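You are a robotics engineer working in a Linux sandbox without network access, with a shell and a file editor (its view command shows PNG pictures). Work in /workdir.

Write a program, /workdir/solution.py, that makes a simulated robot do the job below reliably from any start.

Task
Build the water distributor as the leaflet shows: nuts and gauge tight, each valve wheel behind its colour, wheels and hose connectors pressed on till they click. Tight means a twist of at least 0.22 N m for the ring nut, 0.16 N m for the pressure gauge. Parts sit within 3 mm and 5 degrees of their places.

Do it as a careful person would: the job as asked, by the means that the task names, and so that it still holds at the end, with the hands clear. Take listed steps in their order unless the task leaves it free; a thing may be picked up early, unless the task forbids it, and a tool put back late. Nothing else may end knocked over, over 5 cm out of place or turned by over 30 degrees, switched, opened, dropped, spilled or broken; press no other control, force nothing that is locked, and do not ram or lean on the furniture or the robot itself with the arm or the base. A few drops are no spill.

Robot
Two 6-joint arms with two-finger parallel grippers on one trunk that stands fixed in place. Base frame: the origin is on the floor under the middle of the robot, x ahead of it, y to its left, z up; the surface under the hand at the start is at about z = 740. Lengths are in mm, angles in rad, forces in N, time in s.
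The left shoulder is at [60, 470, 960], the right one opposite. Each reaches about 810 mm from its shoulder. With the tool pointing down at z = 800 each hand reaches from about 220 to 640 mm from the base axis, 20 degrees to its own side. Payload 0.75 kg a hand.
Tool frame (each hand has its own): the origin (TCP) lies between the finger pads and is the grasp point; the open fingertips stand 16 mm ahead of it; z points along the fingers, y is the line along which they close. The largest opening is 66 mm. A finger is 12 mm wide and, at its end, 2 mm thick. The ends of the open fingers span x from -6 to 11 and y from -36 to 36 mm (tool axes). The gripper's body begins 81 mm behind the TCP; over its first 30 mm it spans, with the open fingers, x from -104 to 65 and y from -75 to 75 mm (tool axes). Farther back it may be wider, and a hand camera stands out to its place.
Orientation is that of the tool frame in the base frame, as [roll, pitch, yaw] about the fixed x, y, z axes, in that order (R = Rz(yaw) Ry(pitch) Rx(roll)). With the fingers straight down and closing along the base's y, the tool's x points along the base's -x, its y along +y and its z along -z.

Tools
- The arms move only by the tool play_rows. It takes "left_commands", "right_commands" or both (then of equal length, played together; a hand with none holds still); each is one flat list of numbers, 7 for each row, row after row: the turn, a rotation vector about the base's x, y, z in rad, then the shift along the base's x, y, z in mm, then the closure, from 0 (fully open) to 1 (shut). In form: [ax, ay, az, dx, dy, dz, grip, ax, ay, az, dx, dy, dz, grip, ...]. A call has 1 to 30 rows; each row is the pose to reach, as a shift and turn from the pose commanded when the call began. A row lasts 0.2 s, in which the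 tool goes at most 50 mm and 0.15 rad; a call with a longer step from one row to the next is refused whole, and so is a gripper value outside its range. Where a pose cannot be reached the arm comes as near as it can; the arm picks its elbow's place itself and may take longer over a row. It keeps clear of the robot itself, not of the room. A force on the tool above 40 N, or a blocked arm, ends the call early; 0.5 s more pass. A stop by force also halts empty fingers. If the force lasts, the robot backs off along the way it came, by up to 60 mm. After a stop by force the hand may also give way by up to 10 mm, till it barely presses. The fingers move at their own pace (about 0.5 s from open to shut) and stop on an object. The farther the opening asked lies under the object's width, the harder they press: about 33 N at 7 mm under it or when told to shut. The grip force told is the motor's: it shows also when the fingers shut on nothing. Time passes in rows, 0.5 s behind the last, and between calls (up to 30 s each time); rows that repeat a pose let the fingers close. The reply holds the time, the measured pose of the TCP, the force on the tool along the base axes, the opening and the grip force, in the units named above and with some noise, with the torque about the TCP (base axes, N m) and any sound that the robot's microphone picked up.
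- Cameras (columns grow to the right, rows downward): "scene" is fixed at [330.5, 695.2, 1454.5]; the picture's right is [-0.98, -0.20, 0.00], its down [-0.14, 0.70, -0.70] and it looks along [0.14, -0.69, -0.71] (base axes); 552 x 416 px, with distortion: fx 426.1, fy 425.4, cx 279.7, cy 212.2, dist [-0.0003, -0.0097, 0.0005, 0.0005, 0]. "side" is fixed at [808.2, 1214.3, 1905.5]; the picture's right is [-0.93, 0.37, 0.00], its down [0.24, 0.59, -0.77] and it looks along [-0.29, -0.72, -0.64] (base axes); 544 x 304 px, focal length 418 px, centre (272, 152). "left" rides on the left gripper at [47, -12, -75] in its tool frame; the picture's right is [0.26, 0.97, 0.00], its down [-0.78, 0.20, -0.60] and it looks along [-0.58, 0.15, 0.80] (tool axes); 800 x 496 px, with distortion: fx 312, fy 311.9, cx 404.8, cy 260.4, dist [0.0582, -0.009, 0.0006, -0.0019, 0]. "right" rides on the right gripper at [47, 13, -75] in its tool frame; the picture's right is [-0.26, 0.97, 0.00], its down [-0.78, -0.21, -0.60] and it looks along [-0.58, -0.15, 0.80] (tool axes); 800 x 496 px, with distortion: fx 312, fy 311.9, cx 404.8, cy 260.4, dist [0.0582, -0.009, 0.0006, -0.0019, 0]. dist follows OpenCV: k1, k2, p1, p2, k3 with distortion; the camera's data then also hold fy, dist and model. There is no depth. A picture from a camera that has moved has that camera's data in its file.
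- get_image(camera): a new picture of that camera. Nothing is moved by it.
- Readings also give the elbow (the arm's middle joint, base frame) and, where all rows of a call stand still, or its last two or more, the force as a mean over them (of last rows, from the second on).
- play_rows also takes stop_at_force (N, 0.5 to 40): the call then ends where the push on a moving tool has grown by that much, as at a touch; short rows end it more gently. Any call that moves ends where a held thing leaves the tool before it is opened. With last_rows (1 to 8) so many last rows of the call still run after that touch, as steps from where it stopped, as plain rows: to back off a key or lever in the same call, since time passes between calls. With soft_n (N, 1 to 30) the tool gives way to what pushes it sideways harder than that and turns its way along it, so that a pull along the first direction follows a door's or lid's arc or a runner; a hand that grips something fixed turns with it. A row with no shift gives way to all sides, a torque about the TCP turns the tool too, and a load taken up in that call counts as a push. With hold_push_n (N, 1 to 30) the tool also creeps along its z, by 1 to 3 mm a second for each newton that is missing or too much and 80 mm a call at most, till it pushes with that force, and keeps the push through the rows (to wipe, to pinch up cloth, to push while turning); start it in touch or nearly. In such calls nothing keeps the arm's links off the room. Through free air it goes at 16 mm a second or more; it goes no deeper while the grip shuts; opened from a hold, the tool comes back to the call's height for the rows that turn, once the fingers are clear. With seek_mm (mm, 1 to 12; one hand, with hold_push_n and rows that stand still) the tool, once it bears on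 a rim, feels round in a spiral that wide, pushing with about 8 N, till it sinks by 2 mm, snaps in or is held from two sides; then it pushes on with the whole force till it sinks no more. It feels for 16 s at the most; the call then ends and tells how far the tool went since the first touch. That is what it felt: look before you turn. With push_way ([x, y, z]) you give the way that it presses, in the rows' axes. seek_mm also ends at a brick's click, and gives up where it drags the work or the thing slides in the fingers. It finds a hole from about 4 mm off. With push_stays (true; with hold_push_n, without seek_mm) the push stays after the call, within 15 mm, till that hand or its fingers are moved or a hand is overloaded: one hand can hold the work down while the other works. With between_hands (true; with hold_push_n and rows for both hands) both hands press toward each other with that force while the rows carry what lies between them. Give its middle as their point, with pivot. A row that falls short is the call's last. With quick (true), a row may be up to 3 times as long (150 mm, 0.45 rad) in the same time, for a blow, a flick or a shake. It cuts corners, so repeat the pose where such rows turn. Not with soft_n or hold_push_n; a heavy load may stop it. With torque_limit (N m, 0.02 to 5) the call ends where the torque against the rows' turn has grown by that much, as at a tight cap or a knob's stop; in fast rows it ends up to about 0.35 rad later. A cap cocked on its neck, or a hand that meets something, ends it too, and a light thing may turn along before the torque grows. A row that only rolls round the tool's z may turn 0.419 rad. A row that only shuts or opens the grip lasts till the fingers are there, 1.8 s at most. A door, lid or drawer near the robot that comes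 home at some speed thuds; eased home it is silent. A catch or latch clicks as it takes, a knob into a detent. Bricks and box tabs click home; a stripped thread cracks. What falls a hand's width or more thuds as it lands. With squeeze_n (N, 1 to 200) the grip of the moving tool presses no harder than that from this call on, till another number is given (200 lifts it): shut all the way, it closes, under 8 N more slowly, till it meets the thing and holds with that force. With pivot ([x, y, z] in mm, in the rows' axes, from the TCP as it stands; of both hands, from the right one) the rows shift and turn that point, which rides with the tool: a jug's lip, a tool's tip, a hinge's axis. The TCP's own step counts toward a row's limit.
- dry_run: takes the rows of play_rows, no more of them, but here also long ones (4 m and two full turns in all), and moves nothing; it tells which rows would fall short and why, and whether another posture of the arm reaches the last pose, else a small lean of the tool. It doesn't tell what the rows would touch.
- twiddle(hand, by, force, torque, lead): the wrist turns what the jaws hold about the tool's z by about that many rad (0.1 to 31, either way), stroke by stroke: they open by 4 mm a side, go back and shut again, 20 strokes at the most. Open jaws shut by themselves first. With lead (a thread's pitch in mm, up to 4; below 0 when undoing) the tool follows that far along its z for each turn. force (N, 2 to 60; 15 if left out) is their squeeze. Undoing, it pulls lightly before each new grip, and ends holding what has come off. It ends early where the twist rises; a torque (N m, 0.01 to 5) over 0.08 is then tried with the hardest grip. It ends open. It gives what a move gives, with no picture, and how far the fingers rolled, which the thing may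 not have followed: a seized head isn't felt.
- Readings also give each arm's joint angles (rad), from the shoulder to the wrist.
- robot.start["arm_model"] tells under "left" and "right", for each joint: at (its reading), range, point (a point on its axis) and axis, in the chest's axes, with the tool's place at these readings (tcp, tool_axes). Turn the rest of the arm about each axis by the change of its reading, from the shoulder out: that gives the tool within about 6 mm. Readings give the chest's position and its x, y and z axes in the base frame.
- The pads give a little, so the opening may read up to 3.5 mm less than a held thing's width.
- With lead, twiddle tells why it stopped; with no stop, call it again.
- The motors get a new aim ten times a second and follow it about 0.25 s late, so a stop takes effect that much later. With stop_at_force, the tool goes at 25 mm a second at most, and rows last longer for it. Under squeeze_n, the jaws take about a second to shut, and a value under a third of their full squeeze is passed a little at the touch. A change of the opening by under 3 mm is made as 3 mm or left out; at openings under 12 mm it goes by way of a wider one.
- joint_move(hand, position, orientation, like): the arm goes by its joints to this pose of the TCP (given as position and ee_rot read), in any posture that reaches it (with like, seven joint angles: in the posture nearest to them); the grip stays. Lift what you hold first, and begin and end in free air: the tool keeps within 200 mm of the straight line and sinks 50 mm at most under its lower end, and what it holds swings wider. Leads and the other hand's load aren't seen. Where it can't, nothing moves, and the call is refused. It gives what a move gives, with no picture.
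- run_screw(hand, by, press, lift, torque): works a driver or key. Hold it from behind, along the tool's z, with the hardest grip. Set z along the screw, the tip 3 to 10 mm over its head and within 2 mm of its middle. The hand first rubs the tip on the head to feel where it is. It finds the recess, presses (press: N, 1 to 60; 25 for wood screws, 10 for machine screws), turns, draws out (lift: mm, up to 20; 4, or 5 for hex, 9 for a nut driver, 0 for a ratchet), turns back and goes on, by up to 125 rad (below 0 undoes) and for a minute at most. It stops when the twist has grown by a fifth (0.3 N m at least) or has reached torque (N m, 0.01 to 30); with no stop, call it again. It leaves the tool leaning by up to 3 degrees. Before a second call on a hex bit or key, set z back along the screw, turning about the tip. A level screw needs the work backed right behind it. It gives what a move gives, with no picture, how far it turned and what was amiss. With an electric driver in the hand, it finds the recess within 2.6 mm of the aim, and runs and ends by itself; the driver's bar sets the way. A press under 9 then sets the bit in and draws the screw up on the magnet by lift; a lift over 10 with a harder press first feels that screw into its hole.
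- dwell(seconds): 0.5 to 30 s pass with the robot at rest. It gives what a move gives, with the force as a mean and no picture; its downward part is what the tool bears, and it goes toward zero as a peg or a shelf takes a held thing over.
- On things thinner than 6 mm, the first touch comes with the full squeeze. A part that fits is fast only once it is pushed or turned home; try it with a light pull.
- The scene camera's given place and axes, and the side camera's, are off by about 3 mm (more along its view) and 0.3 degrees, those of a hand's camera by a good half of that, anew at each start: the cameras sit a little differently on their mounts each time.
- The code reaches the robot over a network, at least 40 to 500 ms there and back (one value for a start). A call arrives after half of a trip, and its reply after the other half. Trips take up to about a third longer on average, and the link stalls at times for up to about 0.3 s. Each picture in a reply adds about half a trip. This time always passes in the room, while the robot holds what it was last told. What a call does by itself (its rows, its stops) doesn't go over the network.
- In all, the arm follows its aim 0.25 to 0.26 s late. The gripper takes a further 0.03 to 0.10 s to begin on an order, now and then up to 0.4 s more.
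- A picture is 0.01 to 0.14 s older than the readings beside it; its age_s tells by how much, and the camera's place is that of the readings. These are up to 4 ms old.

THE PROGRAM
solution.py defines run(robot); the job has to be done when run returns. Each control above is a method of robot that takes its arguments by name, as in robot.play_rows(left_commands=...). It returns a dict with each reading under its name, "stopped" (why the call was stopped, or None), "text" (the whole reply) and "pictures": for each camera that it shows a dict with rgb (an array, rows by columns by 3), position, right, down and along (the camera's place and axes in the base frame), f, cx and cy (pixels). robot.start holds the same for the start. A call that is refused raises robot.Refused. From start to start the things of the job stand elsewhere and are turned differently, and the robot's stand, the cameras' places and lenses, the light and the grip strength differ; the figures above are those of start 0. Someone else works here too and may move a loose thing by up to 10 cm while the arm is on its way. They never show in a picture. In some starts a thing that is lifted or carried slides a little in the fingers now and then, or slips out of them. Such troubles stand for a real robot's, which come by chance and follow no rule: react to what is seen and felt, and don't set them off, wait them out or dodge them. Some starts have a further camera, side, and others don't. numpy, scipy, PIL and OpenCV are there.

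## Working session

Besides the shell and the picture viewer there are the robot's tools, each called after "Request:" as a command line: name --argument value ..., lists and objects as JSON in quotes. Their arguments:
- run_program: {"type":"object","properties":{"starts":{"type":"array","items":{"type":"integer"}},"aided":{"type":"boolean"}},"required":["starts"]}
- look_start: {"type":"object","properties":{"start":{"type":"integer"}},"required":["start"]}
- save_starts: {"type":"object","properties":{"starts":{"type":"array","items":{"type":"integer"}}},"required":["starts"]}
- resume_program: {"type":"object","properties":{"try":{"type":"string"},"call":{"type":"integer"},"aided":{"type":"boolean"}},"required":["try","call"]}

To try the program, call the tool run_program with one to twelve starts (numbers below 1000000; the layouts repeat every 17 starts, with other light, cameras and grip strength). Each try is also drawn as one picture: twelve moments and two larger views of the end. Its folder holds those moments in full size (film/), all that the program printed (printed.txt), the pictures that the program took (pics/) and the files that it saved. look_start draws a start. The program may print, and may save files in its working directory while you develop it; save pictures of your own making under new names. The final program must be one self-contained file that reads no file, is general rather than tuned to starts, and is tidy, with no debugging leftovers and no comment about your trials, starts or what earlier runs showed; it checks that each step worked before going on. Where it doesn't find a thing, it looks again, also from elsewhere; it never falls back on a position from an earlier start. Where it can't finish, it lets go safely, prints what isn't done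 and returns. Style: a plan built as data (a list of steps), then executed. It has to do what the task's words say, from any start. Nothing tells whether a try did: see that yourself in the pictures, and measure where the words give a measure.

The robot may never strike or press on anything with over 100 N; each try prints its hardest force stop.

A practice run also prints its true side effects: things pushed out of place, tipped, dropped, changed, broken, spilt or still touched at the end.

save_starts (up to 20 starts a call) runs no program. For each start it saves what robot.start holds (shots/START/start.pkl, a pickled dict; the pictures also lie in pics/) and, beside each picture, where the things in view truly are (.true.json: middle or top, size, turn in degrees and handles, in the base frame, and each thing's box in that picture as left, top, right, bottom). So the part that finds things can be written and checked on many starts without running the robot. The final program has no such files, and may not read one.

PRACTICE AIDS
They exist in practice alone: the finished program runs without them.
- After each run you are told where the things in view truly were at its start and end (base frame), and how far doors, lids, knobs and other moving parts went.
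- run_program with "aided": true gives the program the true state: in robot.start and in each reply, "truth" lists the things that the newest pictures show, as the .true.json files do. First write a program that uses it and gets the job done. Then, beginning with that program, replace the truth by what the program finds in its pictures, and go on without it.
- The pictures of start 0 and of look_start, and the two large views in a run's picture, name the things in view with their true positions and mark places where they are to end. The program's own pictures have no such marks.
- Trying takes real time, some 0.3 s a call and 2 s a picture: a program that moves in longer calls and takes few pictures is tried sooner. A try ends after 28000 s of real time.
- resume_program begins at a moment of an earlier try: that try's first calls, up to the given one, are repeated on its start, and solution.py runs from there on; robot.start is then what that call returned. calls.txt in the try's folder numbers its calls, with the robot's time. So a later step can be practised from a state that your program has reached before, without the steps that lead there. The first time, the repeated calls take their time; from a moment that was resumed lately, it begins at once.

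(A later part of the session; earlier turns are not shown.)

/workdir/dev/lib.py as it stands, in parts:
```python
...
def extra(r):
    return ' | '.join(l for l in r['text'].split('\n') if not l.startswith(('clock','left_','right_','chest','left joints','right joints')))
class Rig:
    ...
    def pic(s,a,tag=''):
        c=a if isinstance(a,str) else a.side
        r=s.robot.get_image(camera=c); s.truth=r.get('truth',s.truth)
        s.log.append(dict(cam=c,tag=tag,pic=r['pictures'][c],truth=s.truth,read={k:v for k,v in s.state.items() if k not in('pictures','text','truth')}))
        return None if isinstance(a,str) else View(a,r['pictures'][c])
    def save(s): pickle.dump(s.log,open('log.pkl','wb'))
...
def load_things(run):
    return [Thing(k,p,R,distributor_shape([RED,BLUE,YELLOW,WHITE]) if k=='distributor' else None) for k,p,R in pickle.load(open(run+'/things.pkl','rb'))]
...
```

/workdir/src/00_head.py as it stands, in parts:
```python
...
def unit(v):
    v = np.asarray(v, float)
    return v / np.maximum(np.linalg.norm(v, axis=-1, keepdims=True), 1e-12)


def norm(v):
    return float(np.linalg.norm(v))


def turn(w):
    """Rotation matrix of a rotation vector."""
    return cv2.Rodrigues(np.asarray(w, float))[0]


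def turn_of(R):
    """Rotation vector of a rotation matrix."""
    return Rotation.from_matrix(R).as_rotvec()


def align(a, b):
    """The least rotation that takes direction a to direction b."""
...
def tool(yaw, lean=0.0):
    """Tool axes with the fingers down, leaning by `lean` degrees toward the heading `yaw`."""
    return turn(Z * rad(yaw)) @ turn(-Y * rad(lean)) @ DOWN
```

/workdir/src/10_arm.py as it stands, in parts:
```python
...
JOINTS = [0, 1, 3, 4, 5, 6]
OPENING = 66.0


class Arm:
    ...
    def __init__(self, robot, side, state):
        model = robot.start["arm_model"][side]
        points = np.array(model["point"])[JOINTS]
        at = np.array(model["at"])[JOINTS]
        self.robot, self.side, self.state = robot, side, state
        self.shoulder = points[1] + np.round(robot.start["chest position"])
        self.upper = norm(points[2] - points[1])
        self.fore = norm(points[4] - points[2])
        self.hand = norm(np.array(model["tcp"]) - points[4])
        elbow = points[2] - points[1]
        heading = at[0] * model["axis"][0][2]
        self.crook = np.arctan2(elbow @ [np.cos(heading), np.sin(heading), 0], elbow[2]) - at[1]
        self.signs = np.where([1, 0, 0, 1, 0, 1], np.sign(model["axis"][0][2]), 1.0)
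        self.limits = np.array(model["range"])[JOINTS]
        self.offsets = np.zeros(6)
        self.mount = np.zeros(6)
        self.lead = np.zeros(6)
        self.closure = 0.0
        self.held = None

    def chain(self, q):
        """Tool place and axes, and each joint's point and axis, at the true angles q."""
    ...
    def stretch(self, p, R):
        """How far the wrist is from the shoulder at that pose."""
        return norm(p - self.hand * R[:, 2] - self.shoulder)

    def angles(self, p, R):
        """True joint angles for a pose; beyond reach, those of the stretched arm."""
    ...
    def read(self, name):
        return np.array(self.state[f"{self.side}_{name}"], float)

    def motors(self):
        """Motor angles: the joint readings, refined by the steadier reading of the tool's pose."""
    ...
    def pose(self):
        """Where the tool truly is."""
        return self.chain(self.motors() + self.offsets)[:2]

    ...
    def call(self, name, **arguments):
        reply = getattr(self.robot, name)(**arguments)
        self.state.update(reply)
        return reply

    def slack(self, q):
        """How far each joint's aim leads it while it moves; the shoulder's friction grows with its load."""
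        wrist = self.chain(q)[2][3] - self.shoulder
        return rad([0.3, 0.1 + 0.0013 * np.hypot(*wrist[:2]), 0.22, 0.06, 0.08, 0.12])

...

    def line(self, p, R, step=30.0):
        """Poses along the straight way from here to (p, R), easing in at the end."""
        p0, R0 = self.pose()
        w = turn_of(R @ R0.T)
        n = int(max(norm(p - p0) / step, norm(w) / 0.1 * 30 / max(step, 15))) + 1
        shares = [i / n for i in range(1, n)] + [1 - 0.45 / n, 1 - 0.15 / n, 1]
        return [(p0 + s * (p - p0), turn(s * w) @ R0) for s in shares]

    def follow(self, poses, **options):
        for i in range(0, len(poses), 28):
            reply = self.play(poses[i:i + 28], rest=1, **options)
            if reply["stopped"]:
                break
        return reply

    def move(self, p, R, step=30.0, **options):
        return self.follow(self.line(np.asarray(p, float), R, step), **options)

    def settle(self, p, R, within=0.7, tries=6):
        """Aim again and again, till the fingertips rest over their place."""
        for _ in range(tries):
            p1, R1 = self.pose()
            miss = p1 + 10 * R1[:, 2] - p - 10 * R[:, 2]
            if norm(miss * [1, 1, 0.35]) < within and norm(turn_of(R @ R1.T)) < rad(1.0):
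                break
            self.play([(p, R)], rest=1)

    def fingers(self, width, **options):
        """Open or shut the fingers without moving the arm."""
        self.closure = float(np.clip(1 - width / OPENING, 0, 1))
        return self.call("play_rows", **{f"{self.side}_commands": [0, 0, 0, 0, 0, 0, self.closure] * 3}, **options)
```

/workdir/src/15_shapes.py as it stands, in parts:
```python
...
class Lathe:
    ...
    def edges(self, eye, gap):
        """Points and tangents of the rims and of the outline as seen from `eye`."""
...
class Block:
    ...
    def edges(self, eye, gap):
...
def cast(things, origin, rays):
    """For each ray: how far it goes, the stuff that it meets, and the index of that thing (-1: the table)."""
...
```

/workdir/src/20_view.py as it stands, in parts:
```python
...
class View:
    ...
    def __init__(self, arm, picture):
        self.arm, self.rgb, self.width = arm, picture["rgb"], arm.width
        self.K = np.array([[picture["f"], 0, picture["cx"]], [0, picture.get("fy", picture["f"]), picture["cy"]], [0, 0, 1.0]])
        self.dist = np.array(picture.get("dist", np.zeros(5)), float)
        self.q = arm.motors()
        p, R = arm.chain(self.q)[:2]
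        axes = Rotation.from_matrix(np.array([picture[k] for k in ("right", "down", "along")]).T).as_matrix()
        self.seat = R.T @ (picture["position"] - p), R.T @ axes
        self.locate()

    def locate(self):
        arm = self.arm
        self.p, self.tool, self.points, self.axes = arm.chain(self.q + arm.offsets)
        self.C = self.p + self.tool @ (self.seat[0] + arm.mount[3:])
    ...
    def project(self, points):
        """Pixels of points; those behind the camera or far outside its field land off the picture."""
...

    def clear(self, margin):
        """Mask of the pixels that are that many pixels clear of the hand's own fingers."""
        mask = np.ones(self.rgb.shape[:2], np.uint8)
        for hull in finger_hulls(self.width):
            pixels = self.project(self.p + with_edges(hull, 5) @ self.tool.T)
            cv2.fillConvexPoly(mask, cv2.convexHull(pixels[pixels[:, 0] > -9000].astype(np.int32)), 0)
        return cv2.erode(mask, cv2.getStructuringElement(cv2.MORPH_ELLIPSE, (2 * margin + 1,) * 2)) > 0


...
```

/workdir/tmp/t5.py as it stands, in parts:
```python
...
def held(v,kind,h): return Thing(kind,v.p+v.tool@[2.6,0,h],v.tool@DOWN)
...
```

```bash
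cd /workdir
python - <<'EOF'
s=open('/workdir/src/10_arm.py').read()
a=s.index('    def slack('); b=s.index('    def line(')
s=s[:a]+'''    def give(self, q, force=(0, 0, 0), twist=(0, 0, 0)):
        """How far the soft joints yield to the arm's weight and a push of the tool, and how far friction lets them lag."""
        p, _, points, axes = self.chain(q)
        torque = axes @ twist
        for place, load, joints in ((points[2], 5 * Z, 2), (points[3], 4 * Z, 3), (p, 3.5 * Z + force, 6)):
            torque[:joints] += (np.cross(axes, place - points) @ load)[:joints] / 1000
        reach = np.hypot(*(points[3] - self.shoulder)[:2])
        return torque / STIFFNESS, rad([0.25, 0.0018 * reach - 0.15, 0.33, 0.08, 0.07, 0.2])

    def play(self, poses, force=(0, 0, 0), twist=(0, 0, 0), closures=None, rest=1, **options):
        """Run through true poses in one call. Each joint's aim allows for its sag, its friction and the wanted push."""
        q, lead = self.motors(), np.zeros(6)
        p0, R0 = self.chain(self.aim)[:2]
        forces, rows = np.broadcast_to(force, (len(poses), 3)), []
        for i, (p, R) in enumerate(poses):
            goal = self.angles(p, R) - self.offsets
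            bend, slack = self.give(goal, forces[i], twist)
            moving = np.abs(goal - q) > rad([0.06, 0.08, 0.12, 0.05, 0.05, 0.3])
            lead = np.where(moving, np.sign(goal - q) * slack, lead)
            q = np.where(moving, goal, q)
            self.aim = q + bend + lead
            p1, R1 = self.chain(self.aim)[:2]
            if closures is not None:
                self.closure = closures[i]
            rows.append([*turn_of(R1 @ R0.T), *(p1 - p0), self.closure])
        rows += rows[-1:] * rest
        return self.call("play_rows", **{f"{self.side}_commands": [float(v) for row in rows for v in row]}, **options)

    def hang(self):
        """The tool touches nothing, so its aim cannot be farther off than sag and friction allow."""
        q = self.motors()
        bend, slack = self.give(q)
        self.aim = q + bend + np.clip(self.aim - q - bend, -slack, slack)

'''+s[b:]
s=s.replace("        self.lead = np.zeros(6)\n","        self.aim = self.motors() + self.give(self.motors())[0]\n")
s=s.replace("OPENING = 66.0\n","OPENING = 66.0\nSTIFFNESS = np.array([95.0, 215.0, 270.0, 52.0, 70.0, 25.0])\n")
s=s.replace("""            reply = self.play(poses[i:i + 28], rest=1, **options)
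""","""            reply = self.play(poses[i:i + 28], **options)
            self.hang()
""").replace("            self.play([(p, R)], rest=1)\n","            self.follow([(p, R)])\n")
open('/workdir/src/10_arm.py','w').write(s)
EOF
cat > src/30_fit.py <<'EOF'
# ---------------------------------------------------------------- fitting shapes to pictures


def sample(picture, pixels):
    """Colours of a picture at fractional pixels of shape (n, m, 2)."""
    return cv2.remap(picture, pixels.astype(np.float32), None, cv2.INTER_LINEAR, borderMode=cv2.BORDER_REPLICATE)


def edge_profiles(view, thing, others, steps):
    """Visible edge points of a thing, the directions across them, and how strong an edge the picture shows along these."""
    eye = (view.C - thing.p) @ thing.R
    gap = max(1.5, norm(thing.middle - view.C) / 90)
    points, tangents = (np.vstack(part) @ thing.R.T for part in zip(*(solid.edges(eye, gap) for solid in thing.solids)))
    points += thing.p
    keep = view.shows(points)
    points, across = points[keep], unit(np.cross(tangents[keep], points[keep] - view.C))
    depth = np.linalg.norm(points - view.C, axis=1)
    far, stuff, _ = cast([thing] + others, view.C, unit(np.r_[points - 0.12 * across, points + 0.12 * across] - view.C))
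    far, stuff = far.reshape(2, -1), stuff.reshape(2, -1)
    keep = (far.min(0) > depth - 3.5) & (stuff[0] != stuff[1])
    if keep.sum() < 5:
        return None
    points, across, pixel = points[keep], across[keep], depth[keep] / view.K[0, 0]
    colours = sample(view.smooth, view.project(points[:, None] + across[:, None] * steps[:, None]))
    strength = np.linalg.norm(np.gradient(colours, steps, axis=1), axis=2) * pixel[:, None]
    strength = np.minimum(strength, 60) ** 3
    return points, across, pixel, strength / (strength.max(1, keepdims=True) + 8 ** 3)


def fit(thing, views, others, spread, frame=np.eye(3), reaches=(6, 2.5)):
    """Move a thing till its edges lie on those in the pictures. `spread`: how far it may shift and turn along the frame's axes."""
    stiffness = np.diag(np.r_[spread[:3], rad(spread[3:])] ** -2.0)
    moved = np.zeros(6)
    for reach in reaches:
        steps = np.linspace(-reach, reach, 41)
        found = [f for f in (edge_profiles(view, thing, others, steps) for view in views) if f]
        if not found:
            return 0.0
        points, across, pixel, strength = (np.concatenate(part) for part in zip(*found))
        middle = thing.middle
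        J, x = np.c_[across @ frame, np.cross(points - middle, across) @ frame], np.zeros(6)
        for width in np.geomspace(reach / 2, 0.5, 14):
            near = strength * np.exp(-0.5 * ((steps - (J @ x)[:, None]) / np.maximum(width, pixel)[:, None]) ** 2)
            weight = near.max(1) / np.maximum(pixel, 0.4) ** 2 / 4
            x = np.linalg.solve(J.T * weight @ J + stiffness, J.T * weight @ (near @ steps / (near.sum(1) + 1e-9)) - stiffness @ moved)
        moved += x
        spin = turn(frame @ x[3:])
        thing.p, thing.R = middle + spin @ (thing.p - middle) + frame @ x[:3], spin @ thing.R
    return float(np.mean(near.max(1) > 0.3))
EOF
python - <<'EOF'
s=open('/workdir/src/20_view.py').read()
s=s.replace("""        self.locate()

    def locate""","""        self.locate()
        self.smooth = cv2.GaussianBlur(self.rgb.astype(np.float32), (0, 0), 0.7)
        self.free = self.clear(4)

    def locate""")
s=s.replace('''    def clear(self, margin):''','''    def shows(self, points):
        """Which points fall on the picture beside the fingers."""
        u, v = np.round(self.project(points)).astype(int).T
        height, width = self.free.shape
        return (u > 3) & (v > 3) & (u < width - 4) & (v < height - 4) & self.free[v % height, u % width]

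    def clear(self, margin):''')
open('/workdir/src/20_view.py','w').write(s)
EOF
cat >> dev/lib.py <<'EOF'
def xpick(G,A,th,h,Tl,w,T,dbg=True):
    oth=[t for t in T if t is not th]
    def goal(): return np.array([th.p[0],th.p[1],741.3+h])-unit(Tl[:,0]*[1,1,0])*2.6/max(abs(Tl[2,2]),.5)
    A.fingers(w+26); A.move(goal()+[0,0,70],Tl); A.move(goal()+[0,0,45],Tl); v=G.pic(A,'above'); p0=th.p.copy(); th.p[2]=741.3
    s=fit(th,[v],oth,[6,6,.01,.01,.01,.01]); p=goal(); print('look',th.kind,th.p-p0,'%.2f'%s,end=' ')
    A.move(p,Tl,step=15); print('down',A.pose()[0]-p,end=' '); A.settle(p,Tl,within=1); print('settled',A.pose()[0]-p)
    A.fingers(0); p1,R1=A.pose(); loc=R1.T@(th.p-p1); Rl=R1.T@th.R; mid=loc+Rl@th.solids[0].middle; loc[1]-=mid[1]
    A.move(np.r_[p[:2],860],Tl); A.held=(th,loc,Rl); print('  w',A.width,'grasp',loc); xheld(G,A,T)
def xheld(G,A,T):
    th,loc,Rl=A.held; v=G.pic(A,'held'); th.p=v.p+v.tool@loc; th.R=v.tool@Rl
    s=fit(th,[v],[t for t in T if t is not th],[2,1,.5,1,4,.01],v.tool,(3,2))
    A.held=(th,v.tool.T@(th.p-v.p),v.tool.T@th.R); print('  held',A.held[1],'axis',np.degrees(A.held[2][:2,2]),'%.2f'%s)
def xpose(A,p,Tl):
    """tool pose that puts held part upright with its origin at p"""
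    th,loc,Rl=A.held; R=align(Tl@Rl[:,2],Z)@Tl; return p-R@loc,R
def xwhere(A):
    p,R=A.pose(); return p+R@A.held[1]
EOF
cat > solution.py <<'EOF'
import sys; sys.path.insert(0,'/workdir/dev')
from lib import *
def run(robot):
    G=Rig(robot,'/workdir/runs/004_start5/cal.pkl'); L,R=G.arms
    T=load_things('/workdir/runs/004_start5'); D=T[0]; rng=np.random.default_rng(0)
    R.move([400,-100,900],tool(60,30)); R.move([420,10,850],tool(65,55))
    Tl=tool(-20)
    xpick(G,L,T[4],36,Tl,14,T)
    c=D.at(SOCKETS[0]); P=lambda d:xpose(L,c+d,Tl)
    L.move(*P([0,0,40])); L.move(*P([0,0,12])); xheld(G,L,T); L.move(*P([0,0,5]))
    for k in range(40):
        d=np.r_[rng.uniform(-1.6,1.6,2)*(k>5),0]
        L.follow([P(d+[0,0,4])]); a=xwhere(L)-c
        L.play([P(d+[0,0,z]) for z in(1,-2,-4.5)]); b=xwhere(L)-c
        print('aim',d[:2],'hover',a,'land',b,'F',L.read('ft_force'),'IN' if b[2]<-2.5 else '')
        L.follow([P(np.r_[b[:2],0]+[0,0,z]) for z in(2,8,10)])
    xheld(G,L,T)
    G.save()
EOF
```

```text
(no output)
```

Request:
run_program --starts '[5]' --aided true

```text
start 5: the program ran to its end; ended at 227 s after 137 calls; force stops 0; side effects: wd valve3 is still touched; picture: runs/015_start5/film.png
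truly, at the start (base frame, mm): water distributor middle [444.0, 48.0, 767.0], turned -91.0 degrees; valve insert middle [429.0, 484.0, 761.0], turned 47.0 degrees; valve insert middle [567.0, 24.0, 761.0], turned 123.0 degrees; valve insert middle [265.0, 235.0, 761.0], turned 138.0 degrees; valve insert middle [427.0, 263.0, 761.0], turned 41.0 degrees; ring nut middle [313.0, 19.0, 747.0], turned 46.0 degrees; ring nut middle [296.0, -45.0, 747.0], turned -83.0 degrees; ring nut middle [399.0, -173.0, 747.0], turned -109.0 degrees; ring nut middle [305.0, -141.0, 747.0], turned -57.0 degrees; pressure gauge middle [298.0, 315.0, 755.0], turned -59.0 degrees; red valve wheel middle [500.0, 386.0, 749.0], turned -59.0 degrees; blue valve wheel middle [373.0, 304.0, 749.0], turned 6.0 degrees; yellow valve wheel middle [519.0, 287.0, 749.0], turned -117.0 degrees; white valve wheel middle [309.0, 389.0, 749.0], turned -74.0 degrees; hose connector middle [550.0, -69.0, 762.0], turned -85.0 degrees; hose connector middle [361.0, -295.0, 762.0], turned -74.0 degrees
truly, at the end (base frame, mm): water distributor middle [444.0, 48.0, 767.0], turned -91.0 degrees; valve insert middle [429.0, 484.0, 761.0], turned 47.0 degrees; valve insert middle [567.0, 24.0, 761.0], turned 123.0 degrees; valve insert middle [265.0, 235.0, 761.0], turned 138.0 degrees; valve insert middle [485.0, 111.0, 826.0], turned 42.0 degrees; ring nut middle [399.0, -173.0, 747.0], turned -109.0 degrees; ring nut middle [305.0, -141.0, 747.0], turned -57.0 degrees; pressure gauge middle [298.0, 315.0, 755.0], turned -59.0 degrees; red valve wheel middle [500.0, 386.0, 749.0], turned -59.0 degrees; blue valve wheel middle [373.0, 304.0, 749.0], turned 6.0 degrees; yellow valve wheel middle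 [519.0, 287.0, 749.0], turned -117.0 degrees; white valve wheel middle [309.0, 389.0, 749.0], turned -74.0 degrees; hose connector middle [550.0, -69.0, 762.0], turned -85.0 degrees; hose connector middle [361.0, -295.0, 762.0], turned -74.0 degrees; hose connector middle [599.0, -158.0, 762.0], turned -92.0 degrees; hose connector middle [452.0, -248.0, 762.0], turned -113.0 degrees
```

```bash
cd /workdir && R=$(ls -d runs/* | tail -1); cat $R/out.txt | cut -c1-400
```

```text
look insert [ 0.09 -0.27 -0.3 ] 0.95 down [-0.33  1.15 -1.7 ] settled [ 0.58  0.14 -0.4 ]
  w 12.7 grasp [ 3.55 -0.04 35.46]
  held [ 2.3   0.19 35.46] axis [1.43 0.1 ] 1.00
  held [ 2.71  0.5  35.46] axis [ 1.5  -0.02] 1.00
aim [ 0. -0.] hover [-0.27 -0.08  1.57] land [-0.67 -0.1  -3.14] F [0.5 0.6 4.3] IN
aim [-0. -0.] hover [ 0.02 -0.63  4.41] land [ 0.08 -0.2  -3.4 ] F [ 1.3 -1.3  7. ] IN
aim [0. 0.] hover [ 1.36 -1.17  5.47] land [-0.32  0.15 -3.26] F [-6.2  5.6  1.9] IN
aim [0. 0.] hover [ 1.16 -0.24  6.11] land [-1.11  0.46 -3.27] F [0.9 0.7 3.4] IN
aim [0. 0.] hover [-0.6  -0.27  4.82] land [ 0.43 -0.72 -1.06] F [ 0.3 -0.6  8.2] 
aim [ 0. -0.] hover [ 1.4  -2.01  6.78] land [ 0.23 -1.24 -1.08] F [ 3.1 -2.8  5.6] 
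aim [ 1.14 -1.49] hover [ 3.86 -3.57  8.51] land [ 2.11 -2.12 -0.98] F [ 2.5 -3.3  8.9] 
aim [ 0.73 -1.04] hover [ 0.87 -1.87  5.63] land [ 1.08 -2.   -0.98] F [ 0.8 -0.6  6.7] 
aim [1.16 0.13] hover [ 0.83 -0.23  4.54] land [ 1.78 -0.68 -0.99] F [ 1.8 -3.1  6. ] 
aim [-0.64 -0.25] hover [ 2.4  -0.36  7.97] land [-1.24  0.38 -2.97] F [ 1.4 -0.8  6.8] IN
aim [-1.51 -1.2 ] hover [-0.45 -2.07  6.68] land [-0.87 -4.08 -0.91] F [ 2.6 -2.   6.3] 
aim [0.55 0.47] hover [ 0.46 -2.52  6.9 ] land [ 0.58  0.57 -1.16] F [ 0.4 -0.6  6. ] 
aim [ 0.37 -0.37] hover [ 1.96 -0.13  6.09] land [ 2.1  -0.07 -1.11] F [-0.1 -1.1  6.4] 
aim [1.59 1.54] hover [3.01 0.1  6.59] land [ 3.01  2.81 -0.94] F [ 2.9 -1.5  8.8] 
aim [0.59 0.48] hover [3.72 1.74 5.4 ] land [ 0.43 -1.14 -0.95] F [0.1 0.  4.4] 
aim [ 0.6  -0.36] hover [-0.95 -0.96  4.72] land [ 1.53 -1.39 -0.89] F [ 0.3 -0.1  4.7] 
aim [-1.17  0.71] hover [-0.83  0.51  5.4 ] land [-0.47  0.34 -2.22] F [-0.2  0.4  2.5] 
aim [ 0.08 -0.61] hover [ 1.14 -0.78  5.15] land [-0.27 -1.42 -1.09] F [-1.4  1.7  6.1] 
aim [-0.05  1.25] hover [-1.38 -2.19  5.25] land [-0.93  1.   -3.1 ] F [-4.2  3.6  3.5] IN
aim [ 1.39 -0.46] hover [ 1.16 -0.24  4.77] land [ 1.64 -0.46 -1.21] F [-6.   5.1  5.3] 
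aim [ 0.23 -0.57] hover [2.59 0.68 5.6 ] land [ 0.84 -0.01 -1.22] F [-5.9  5.5  5.4] 
aim [ 0.3  -0.52] hover [ 0.49 -1.26  5.47] land [ 0.89  0.37 -1.26] F [ 1.3 -1.8 10.4] 
aim [-0.35  1.25] hover [1.16 0.01 6.46] land [-0.55  0.82 -2.55] F [ 0.  -0.1  5. ] IN
aim [-0.87  0.39] hover [ 1.99 -0.85  7.11] land [-1.49  1.65 -2.91] F [-1.9  2.4  4.7] IN
aim [-1.33  1.06] hover [-0.02  0.74  5.3 ] land [-1.19  1.22 -2.35] F [-2.8  1.8  2.8] 
aim [ 0.92 -0.83] hover [ 1.91 -0.23  5.74] land [ 1.42 -2.42 -0.83] F [ 2.9 -2.2 10.9] 
aim [ 1.2  -1.41] hover [ 4.9  -3.75  7.82] land [ 2.17 -1.5  -0.95] F [ 1.  -1.   4.9] 
aim [-0.52 -1.12] hover [ 0.96 -1.05  6.41] land [ 1.13 -1.88 -0.95] F [ 4.1 -1.7  7.1] 
aim [-0.16  0.95] hover [-0.25  0.83  3.31] land [-0.83  1.24 -1.94] F [-0.8  0.   3. ] 
aim [-0.86 -1.43] hover [ 0.22 -0.17  7.13] land [ 0.42 -1.67 -1.14] F [-1.   2.6  7. ] 
aim [-0.31 -0.96] hover [ 0.26 -2.38  5.36] land [ 1.06 -1.3  -1.11] F [ 0.8 -1.6  4.7] 
aim [-1.31  0.26] hover [ 1.03 -1.78  7.94] land [-0.29 -0.55 -1.14] F [ 1.6 -0.2  3. ] 
aim [-0.64  0.55] hover [ 0.79 -1.65  6.24] land [-0.52 -0.49 -1.1 ] F [0.8 1.4 3.7] 
aim [-0.96  1.41] hover [-0.82  0.42  4.09] land [-1.51  1.21 -2.7 ] F [-3.1  2.5  2. ] IN
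aim [-0.43 -1.26] hover [ 3.19 -2.16  8.47] land [ 0.16 -1.91 -1.11] F [ 4.3 -1.3 10. ] 
aim [0.41 1.37] hover [-1.08  0.24  5.28] land [-1.47  3.2  -0.87] F [-5.2  5.   3.3] 
aim [-0.19  1.45] hover [0.19 2.37 5.31] land [ 2.01  0.06 -1.05] F [1.  0.  2.7] 
aim [-0.   -0.24] hover [ 2.8  -0.32  2.69] land [ 0.7  -1.85 -0.51] F [ 0.8 -0.2  2. ] 
aim [0.38 1.58] hover [ 0.23 -1.35  7.74] land [ 0.2   0.67 -1.11] F [-2.4  0.7  4.7] 
aim [ 1.44 -0.13] hover [ 2.95 -1.27  7.79] land [ 3.59 -1.51 -0.81] F [ 1.  -0.5  3.7] 
  held [-0.54  0.62 35.36] axis [ 5.61 -0.3 ] 1.00
```

```bash
cd /workdir && cat >> dev/lib.py <<'EOF'
def xheld2(G,A,B,T):
    th,loc,Rl=A.held; v=G.pic(A,'held'); v2=G.pic(B,'held2'); oth=[t for t in T if t is not th]
    for vs,sp in (([v],[2,1,.5,1,4,.01]),([v],[2,1,2,1,4,.01]),([v,v2],[2,1,2,1,4,.01])):
        th.p=v.p+v.tool@loc; th.R=v.tool@Rl
        s=fit(th,vs,oth,sp,v.tool,(3,2))
        print('   ',len(vs),'views',v.tool.T@(th.p-v.p),'axis',np.degrees((v.tool.T@th.R)[:2,2]),'%.2f'%s)
    A.held=(th,v.tool.T@(th.p-v.p),v.tool.T@th.R)
def swung(A,pose,d):
    """pose turned about the wrist so that the held part shifts by d"""
    p,R=pose; w=p-A.hand*R[:,2]; tip=p+R@A.held[1]; S=align(tip-w,tip+d-w); return w+S@(p-w),S@R
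EOF
cat > solution.py <<'EOF'
import sys; sys.path.insert(0,'/workdir/dev')
from lib import *
def run(robot):
    G=Rig(robot,'/workdir/runs/004_start5/cal.pkl'); L,R=G.arms
    T=load_things('/workdir/runs/004_start5'); D=T[0]; rng=np.random.default_rng(0)
    R.move([400,-100,900],tool(60,30)); R.move([420,10,850],tool(65,55))
    Tl=tool(-20)
    xpick(G,L,T[4],36,Tl,14,T)
    c=D.at(SOCKETS[0]); P=lambda d:xpose(L,c+d,Tl)
    L.move(*P([0,0,40])); L.move(*P([0,0,15])); xheld2(G,L,R,T); L.move(*P([0,0,5]))
    for k in range(16):
        d=np.r_[rng.uniform(-1.5,1.5,2),0]
        L.follow([P(d+[0,0,4])]); L.play([P(d+[0,0,z]) for z in(1,-2,-4.5)]); b=xwhere(L)-c
        print('land',b,end=' ')
        for j in range(3):
            if b[2]<-2.2: break
            base=P(np.r_[b[:2],0]*.5+[0,0,-4.5]); a=np.arange(26)*.9+rng.uniform(0,6); r=np.r_[np.linspace(1.5,3.8,13),np.linspace(3.8,0,13)]
            L.play([swung(L,base,np.array([ri*np.cos(ai),ri*np.sin(ai),0])) for ai,ri in zip(a,r)]); b=xwhere(L)-c
            print('wig',b,end=' ')
        print('IN' if b[2]<-2.2 else '')
        L.follow([P(np.r_[b[:2],0]+[0,0,z]) for z in(2,8,12)])
        if k%4==3: xheld2(G,L,R,T)
    G.save()
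EOF
```

```text
(no output)
```

Request:
run_program --starts '[5]' --aided true

```text
start 5: the program crashed; ended at 201 s after 66 calls; force stops 0; side effects: wd valve3 is still touched; picture: runs/016_start5/film.png
truly, at the start (base frame, mm): water distributor middle [444.0, 48.0, 767.0], turned -91.0 degrees; valve insert middle [429.0, 484.0, 761.0], turned 47.0 degrees; valve insert middle [567.0, 24.0, 761.0], turned 123.0 degrees; valve insert middle [265.0, 235.0, 761.0], turned 138.0 degrees; valve insert middle [427.0, 263.0, 761.0], turned 41.0 degrees; ring nut middle [313.0, 19.0, 747.0], turned 46.0 degrees; ring nut middle [296.0, -45.0, 747.0], turned -83.0 degrees; ring nut middle [399.0, -173.0, 747.0], turned -109.0 degrees; ring nut middle [305.0, -141.0, 747.0], turned -57.0 degrees; pressure gauge middle [298.0, 315.0, 755.0], turned -59.0 degrees; red valve wheel middle [500.0, 386.0, 749.0], turned -59.0 degrees; blue valve wheel middle [373.0, 304.0, 749.0], turned 6.0 degrees; yellow valve wheel middle [519.0, 287.0, 749.0], turned -117.0 degrees; white valve wheel middle [309.0, 389.0, 749.0], turned -74.0 degrees; hose connector middle [550.0, -69.0, 762.0], turned -85.0 degrees; hose connector middle [361.0, -295.0, 762.0], turned -74.0 degrees
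truly, at the end (base frame, mm): water distributor middle [444.0, 48.0, 767.0], turned -91.0 degrees; valve insert middle [429.0, 484.0, 761.0], turned 47.0 degrees; valve insert middle [567.0, 24.0, 761.0], turned 123.0 degrees; valve insert middle [265.0, 235.0, 761.0], turned 138.0 degrees; valve insert middle [480.0, 114.0, 827.0], turned 40.0 degrees; ring nut middle [399.0, -173.0, 747.0], turned -109.0 degrees; ring nut middle [305.0, -141.0, 747.0], turned -57.0 degrees; pressure gauge middle [298.0, 315.0, 755.0], turned -59.0 degrees; red valve wheel middle [500.0, 386.0, 749.0], turned -59.0 degrees; blue valve wheel middle [373.0, 304.0, 749.0], turned 6.0 degrees; yellow valve wheel middle [519.0, 287.0, 749.0], turned -117.0 degrees; white valve wheel middle [309.0, 389.0, 749.0], turned -74.0 degrees; hose connector middle [550.0, -69.0, 762.0], turned -85.0 degrees; hose connector middle [361.0, -295.0, 762.0], turned -74.0 degrees; hose connector middle [599.0, -158.0, 762.0], turned -92.0 degrees; hose connector middle [452.0, -248.0, 762.0], turned -113.0 degrees
Traceback (most recent call last):
  File "solution.py", line 13, in run
    L.follow([P(d+[0,0,4])]); L.play([P(d+[0,0,z]) for z in(1,-2,-4.5)]); b=xwhere(L)-c
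    ~~~~~~~~^^^^^^^^^^^^^^^^
  File "/workdir/src/10_arm.py", line 146, in follow
    reply = self.play(poses[i:i + 28], **options)
  File "/workdir/src/10_arm.py", line 128, in play
    return self.call("play_rows", **{f"{self.side}_commands": [float(v) for row in rows for v in row]}, **options)
           ~~~~~~~~~^^^^^^^^^^^^^^^^^^^^^^^^^^^^^^^^^^^^^^^^^^^^^^^^^^^^^^^^^^^^^^^^^^^^^^^^^^^^^^^^^^^^^^^^^^^^^^
  File "/workdir/src/10_arm.py", line 98, in call
    reply = getattr(self.robot, name)(**arguments)
Refused: row 1 steps farther than a row can; nothing moved
```

```bash
cd /workdir && R=$(ls -d runs/* | tail -1); cat $R/out.txt | cut -c1-400
```

```text
look insert [ 0.11 -0.26 -0.3 ] 0.95 down [-0.35  1.04 -1.7 ] settled [ 0.27  0.21 -0.63]
  w 12.7 grasp [ 2.79 -0.06 35.41]
  held [ 1.41  0.13 35.4 ] axis [1.69 0.21] 1.00
    1 views [ 1.43  0.13 35.42] axis [ 3.62 -0.05] 1.00
    1 views [ 1.47  0.18 35.99] axis [ 3.01 -0.04] 1.00
    2 views [ 2.31 -0.06 36.06] axis [1.6  0.24] 0.81
land [ 0.55 -0.55 -1.35] wig [ 1.8  -0.95 -4.7 ] IN
land [ 0.12  0.35 -0.32] wig [ 2.27 -1.11 -1.12] wig [ 2.83 -1.01 -1.45] wig [ 3.19 -1.25 -1.95] 
land [-0.52  0.93  0.88] wig [ 1.97 -1.04  0.02] wig [ 3.28 -1.4  -1.73] wig [ 3.2  -1.55 -1.87] 
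land [-1.21  0.72  0.66] wig [ 1.75 -0.34  0.23] wig [ 2.64 -1.24  0.13] wig [ 2.8  -0.44 -1.53] 
    1 views [ 3.2   0.47 35.98] axis [-0.41 -0.17] 1.00
    1 views [ 3.29  0.34 35.21] axis [ 0.22 -0.13] 1.00
    2 views [ 5.17 -0.03 36.11] axis [-3.91  0.51] 0.83
land [-0.46 -0.63 -0.99] wig [ 2.13 -0.43 -1.83] wig [ 2.59 -0.93 -2.01] wig [ 2.8  -1.59 -1.92] 
land [ 0.91  0.29 -0.31] wig [ 1.86 -2.26 -0.1 ] wig [ 4.36 -1.68 -1.12] wig [ 2.62 -1.21 -2.29] IN
land [ 0.99 -0.33 -1.31] wig [ 1.59 -1.76 -1.55] wig [ 1.63 -1.35 -1.98] wig [ 2.05 -1.59 -2.18] 
land [ 0.04  0.11 -1.13] wig [-0.78  0.44 -3.64] IN
    1 views [ 0.57  0.05 36.24] axis [5.28 0.74] 0.97
    1 views [ 0.1   0.36 37.93] axis [4.96 0.25] 1.00
    2 views [ 1.1   0.07 36.97] axis [3.86 0.66] 0.81
```

```bash
cd /workdir && cat > solution.py <<'EOF'
import sys; sys.path.insert(0,'/workdir/dev')
from lib import *
def run(robot):
    G=Rig(robot,'/workdir/runs/004_start5/cal.pkl'); L,R=G.arms
    T=load_things('/workdir/runs/004_start5'); D=T[0]; rng=np.random.default_rng(0)
    Tl=tool(-20); L.fingers(0); L.held=(None,np.array([2.6,0,16]),DOWN)
    for c in (np.array([500,150,741.3]),np.array([400,400,741.3])):
      c=c+[55,0,0]*(c[1]<200)*0 if False else c
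      if c[1]<200: c=np.array([565.,215,741.3])
      P=lambda d:xpose(L,c+d,Tl)
      L.move(*P([0,0,120])); L.move(*P([0,0,14])); print(c,L.stretch(*P([0,0,0])))
      for mode in ('row','creep','shoulder'):
        E=[]
        for k in range(10):
            L.follow([P([0,0,z]) for z in(12,12,8,5)])
            for n in range(10):
                a=xwhere(L)-c
                if norm(a[:2])<.6 and a[2]>1.5: break
                if a[2]<2: L.follow([P([0,0,z]) for z in(12,12,8,5)])
                else: L.follow([P([0,0,min(a[2],4)])])
            t=L.state['clock']
            if mode=='row': L.play([P([0,0,-3.5])])
            elif mode=='shoulder':
                q=L.motors()+L.offsets; p,Rr,Pt,Ax=L.chain(q); tip=p+Rr@L.held[1]; J=np.cross(Ax,tip-Pt)
                x=np.linalg.lstsq(J[[1,3,4]].T,c+[0,0,-3.5]-tip,rcond=None)[0]; q[[1,3,4]]+=x; L.play([L.chain(q)[:2]])
            else: L.call('play_rows',left_commands=[0,0,0,0,0,0,1],hold_push_n=1.5,push_way=[0,0,-1])
            b=xwhere(L)-c; E.append(np.r_[b-a,n]); print('  ',mode,n,a,b,L.read('ft_force'),'%.1f'%(L.state['clock']-t),extra(L.state))
            if mode=='creep':
                L.move(*P([0,0,25])); L.move(*P([0,0,12]))
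        E=np.array(E); print(mode,'mean',E.mean(0),'sd',E.std(0))
      L.move(*P([0,0,120]))
EOF
```

```text
(no output)
```

Request:
run_program --starts '[5]' --aided true

```text
start 5: the program crashed; ended at 347 s after 219 calls; force stops 0; side effects: none; picture: runs/017_start5/film.png
truly, at the start (base frame, mm): water distributor middle [444.0, 48.0, 767.0], turned -91.0 degrees; valve insert middle [429.0, 484.0, 761.0], turned 47.0 degrees; valve insert middle [567.0, 24.0, 761.0], turned 123.0 degrees; valve insert middle [265.0, 235.0, 761.0], turned 138.0 degrees; valve insert middle [427.0, 263.0, 761.0], turned 41.0 degrees; ring nut middle [313.0, 19.0, 747.0], turned 46.0 degrees; ring nut middle [296.0, -45.0, 747.0], turned -83.0 degrees; ring nut middle [399.0, -173.0, 747.0], turned -109.0 degrees; ring nut middle [305.0, -141.0, 747.0], turned -57.0 degrees; pressure gauge middle [298.0, 315.0, 755.0], turned -59.0 degrees; red valve wheel middle [500.0, 386.0, 749.0], turned -59.0 degrees; blue valve wheel middle [373.0, 304.0, 749.0], turned 6.0 degrees; yellow valve wheel middle [519.0, 287.0, 749.0], turned -117.0 degrees; white valve wheel middle [309.0, 389.0, 749.0], turned -74.0 degrees; hose connector middle [550.0, -69.0, 762.0], turned -85.0 degrees; hose connector middle [361.0, -295.0, 762.0], turned -74.0 degrees
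truly, at the end (base frame, mm): water distributor middle [444.0, 48.0, 767.0], turned -91.0 degrees; valve insert middle [429.0, 484.0, 761.0], turned 47.0 degrees; valve insert middle [567.0, 24.0, 761.0], turned 123.0 degrees; valve insert middle [265.0, 235.0, 761.0], turned 138.0 degrees; valve insert middle [427.0, 263.0, 761.0], turned 41.0 degrees; ring nut middle [313.0, 19.0, 747.0], turned 46.0 degrees; ring nut middle [296.0, -45.0, 747.0], turned -83.0 degrees; ring nut middle [399.0, -173.0, 747.0], turned -109.0 degrees; ring nut middle [305.0, -141.0, 747.0], turned -57.0 degrees; pressure gauge middle [298.0, 315.0, 755.0], turned -59.0 degrees; red valve wheel middle [500.0, 386.0, 749.0], turned -59.0 degrees; blue valve wheel middle [373.0, 304.0, 749.0], turned 6.0 degrees; yellow valve wheel middle [519.0, 287.0, 749.0], turned -117.0 degrees; white valve wheel middle [309.0, 389.0, 749.0], turned -74.0 degrees; hose connector middle [550.0, -69.0, 762.0], turned -85.0 degrees; hose connector middle [361.0, -295.0, 762.0], turned -74.0 degrees
Traceback (most recent call last):
  File "solution.py", line 31, in run
    L.move(*P([0,0,120]))
    ~~~~~~^^^^^^^^^^^^^^^
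  File "/workdir/src/10_arm.py", line 153, in move
    return self.follow(self.line(np.asarray(p, float), R, step), **options)
           ~~~~~~~~~~~^^^^^^^^^^^^^^^^^^^^^^^^^^^^^^^^^^^^^^^^^^^^^^^^^^^^^
  File "/workdir/src/10_arm.py", line 146, in follow
    reply = self.play(poses[i:i + 28], **options)
  File "/workdir/src/10_arm.py", line 128, in play
    return self.call("play_rows", **{f"{self.side}_commands": [float(v) for row in rows for v in row]}, **options)
           ~~~~~~~~~^^^^^^^^^^^^^^^^^^^^^^^^^^^^^^^^^^^^^^^^^^^^^^^^^^^^^^^^^^^^^^^^^^^^^^^^^^^^^^^^^^^^^^^^^^^^^^
  File "/workdir/src/10_arm.py", line 98, in call
    reply = getattr(self.robot, name)(**arguments)
Refused: row 1 steps farther than a row can; nothing moved
```

```bash
cd /workdir && R=$(ls -d runs/* | tail -1); cat $R/out.txt | cut -c1-200
```

```text
[565.  215.  741.3] 568.3190900333218
   row 5 [-0.23 -0.48  2.95] [-0.11 -0.45  0.84] [-7.2  3.   9.8] 1.3 
   row 6 [-0.03  0.13  2.41] [-0.35  0.52  0.43] [-6.5  4.2  9.9] 1.4 
   row 9 [-1.79  1.29  3.49] [ 1.84 -1.51  0.56] [-6.8  3.4  6.2] 1.3 
   row 1 [0.11 0.1  5.93] [ 1.18 -1.14  0.55] [-3.5  2.9  8.6] 1.3 
   row 0 [-0.25 -0.15  2.31] [-0.1  -0.23  0.37] [-5.5  2.2  9. ] 1.4 
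   row 9 [-0.65 -0.78  3.54] [-0.73 -0.63  0.52] [-12.2   6.8  10.5] 1.4 
   row 9 [-1.85  1.05  5.1 ] [ 1.79 -0.63  0.87] [-9.8  5.5  7.9] 1.4 
   row 0 [-0.05 -0.17  3.36] [ 0.93 -0.4   0.57] [-5.4  2.2  7.9] 1.3 
   row 1 [0.03 0.16 1.88] [0.45 0.04 0.79] [-5.2  2.8  8.8] 1.4 
   row 6 [-0.22 -0.07  2.5 ] [-0.71  0.4   0.64] [-11.8   5.6   7.5] 1.4 
row mean [ 0.91 -0.51 -2.74  4.6 ] sd [1.44 1.   1.2  3.61]
   creep 9 [1.32 0.03 5.2 ] [ 2.06 -1.31  4.84] [ 3.3 -1.9  0.4] 1.2 
   creep 0 [-0.44  0.26  3.14] [-0.26  0.09  2.84] [-4.6  3.   2.6] 1.2 
   creep 9 [ 0.73 -0.64  2.67] [ 0.17 -0.33  2.69] [ 1.8 -0.4 -0.6] 1.2 
   creep 9 [-0.54 -0.53  3.6 ] [-2.44  0.86  2.9 ] [-9.7  4.6  1.6] 1.2 
   creep 3 [-0.23 -0.46  3.86] [-0.06 -0.57  3.84] [-0.9  0.2 -0.2] 1.2 
   creep 1 [-0.21  0.12  3.61] [-0.14  0.04  3.43] [-5.4  3.1  2. ] 1.2 
   creep 5 [ 0.48 -0.18  3.58] [ 0.56 -0.26  3.58] [ 6.  -2.4 -0.7] 1.1 
   creep 5 [ 0.09 -0.11  3.94] [ 0.09 -0.11  3.94] [10.5 -6.5 -3.2] 1.2 
   creep 0 [-0.39 -0.31  2.83] [-0.39 -0.31  2.83] [-2.8  2.4  1.6] 1.2 
   creep 0 [-0.15  0.43  4.12] [0.08 0.32 4.13] [-7.2  3.6  1.7] 1.1 
creep mean [-0.1  -0.02 -0.15  4.1 ] sd [0.67 0.62 0.23 3.67]
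   shoulder 1 [-0.15 -0.36  3.1 ] [ 0.52 -0.57  0.75] [-8.8  5.   6.5] 1.4 
   shoulder 9 [1.81 0.19 3.75] [ 1.1  -0.55  0.43] [-9.4  5.1  7.7] 1.4 
   shoulder 1 [0.31 0.12 3.11] [ 0.37 -0.31  0.55] [-9.9  6.1  7.6] 1.3 
   shoulder 9 [-0.28  0.85  2.52] [-1.34  0.9   0.51] [-13.1   7.6   9.7] 1.4 
   shoulder 0 [0.33 0.12 4.17] [ 1.3  -0.14  0.68] [-4.8  3.2  7.5] 1.4 
   shoulder 4 [0.16 0.57 2.83] [-0.49  0.56  0.47] [-9.6  7.   8.3] 1.4 
   shoulder 0 [-0.14 -0.54  5.08] [ 0.47 -0.62  0.64] [-3.8  2.4  5.7] 1.4 
   shoulder 4 [ 0.37 -0.    7.16] [-1.67  1.07  0.55] [-6.   3.5  8.4] 1.4 
   shoulder 9 [-3.01  0.21  1.14] [ 0.86 -1.1   0.66] [-6.2  2.1  7.7] 1.3 
   shoulder 2 [ 0.26 -0.03  4.07] [ 1.19 -0.51  0.63] [-6.1  4.3  6.6] 1.4 
shoulder mean [ 0.26 -0.24 -3.1   3.9 ] sd [1.52 0.58 1.55 3.59]
```

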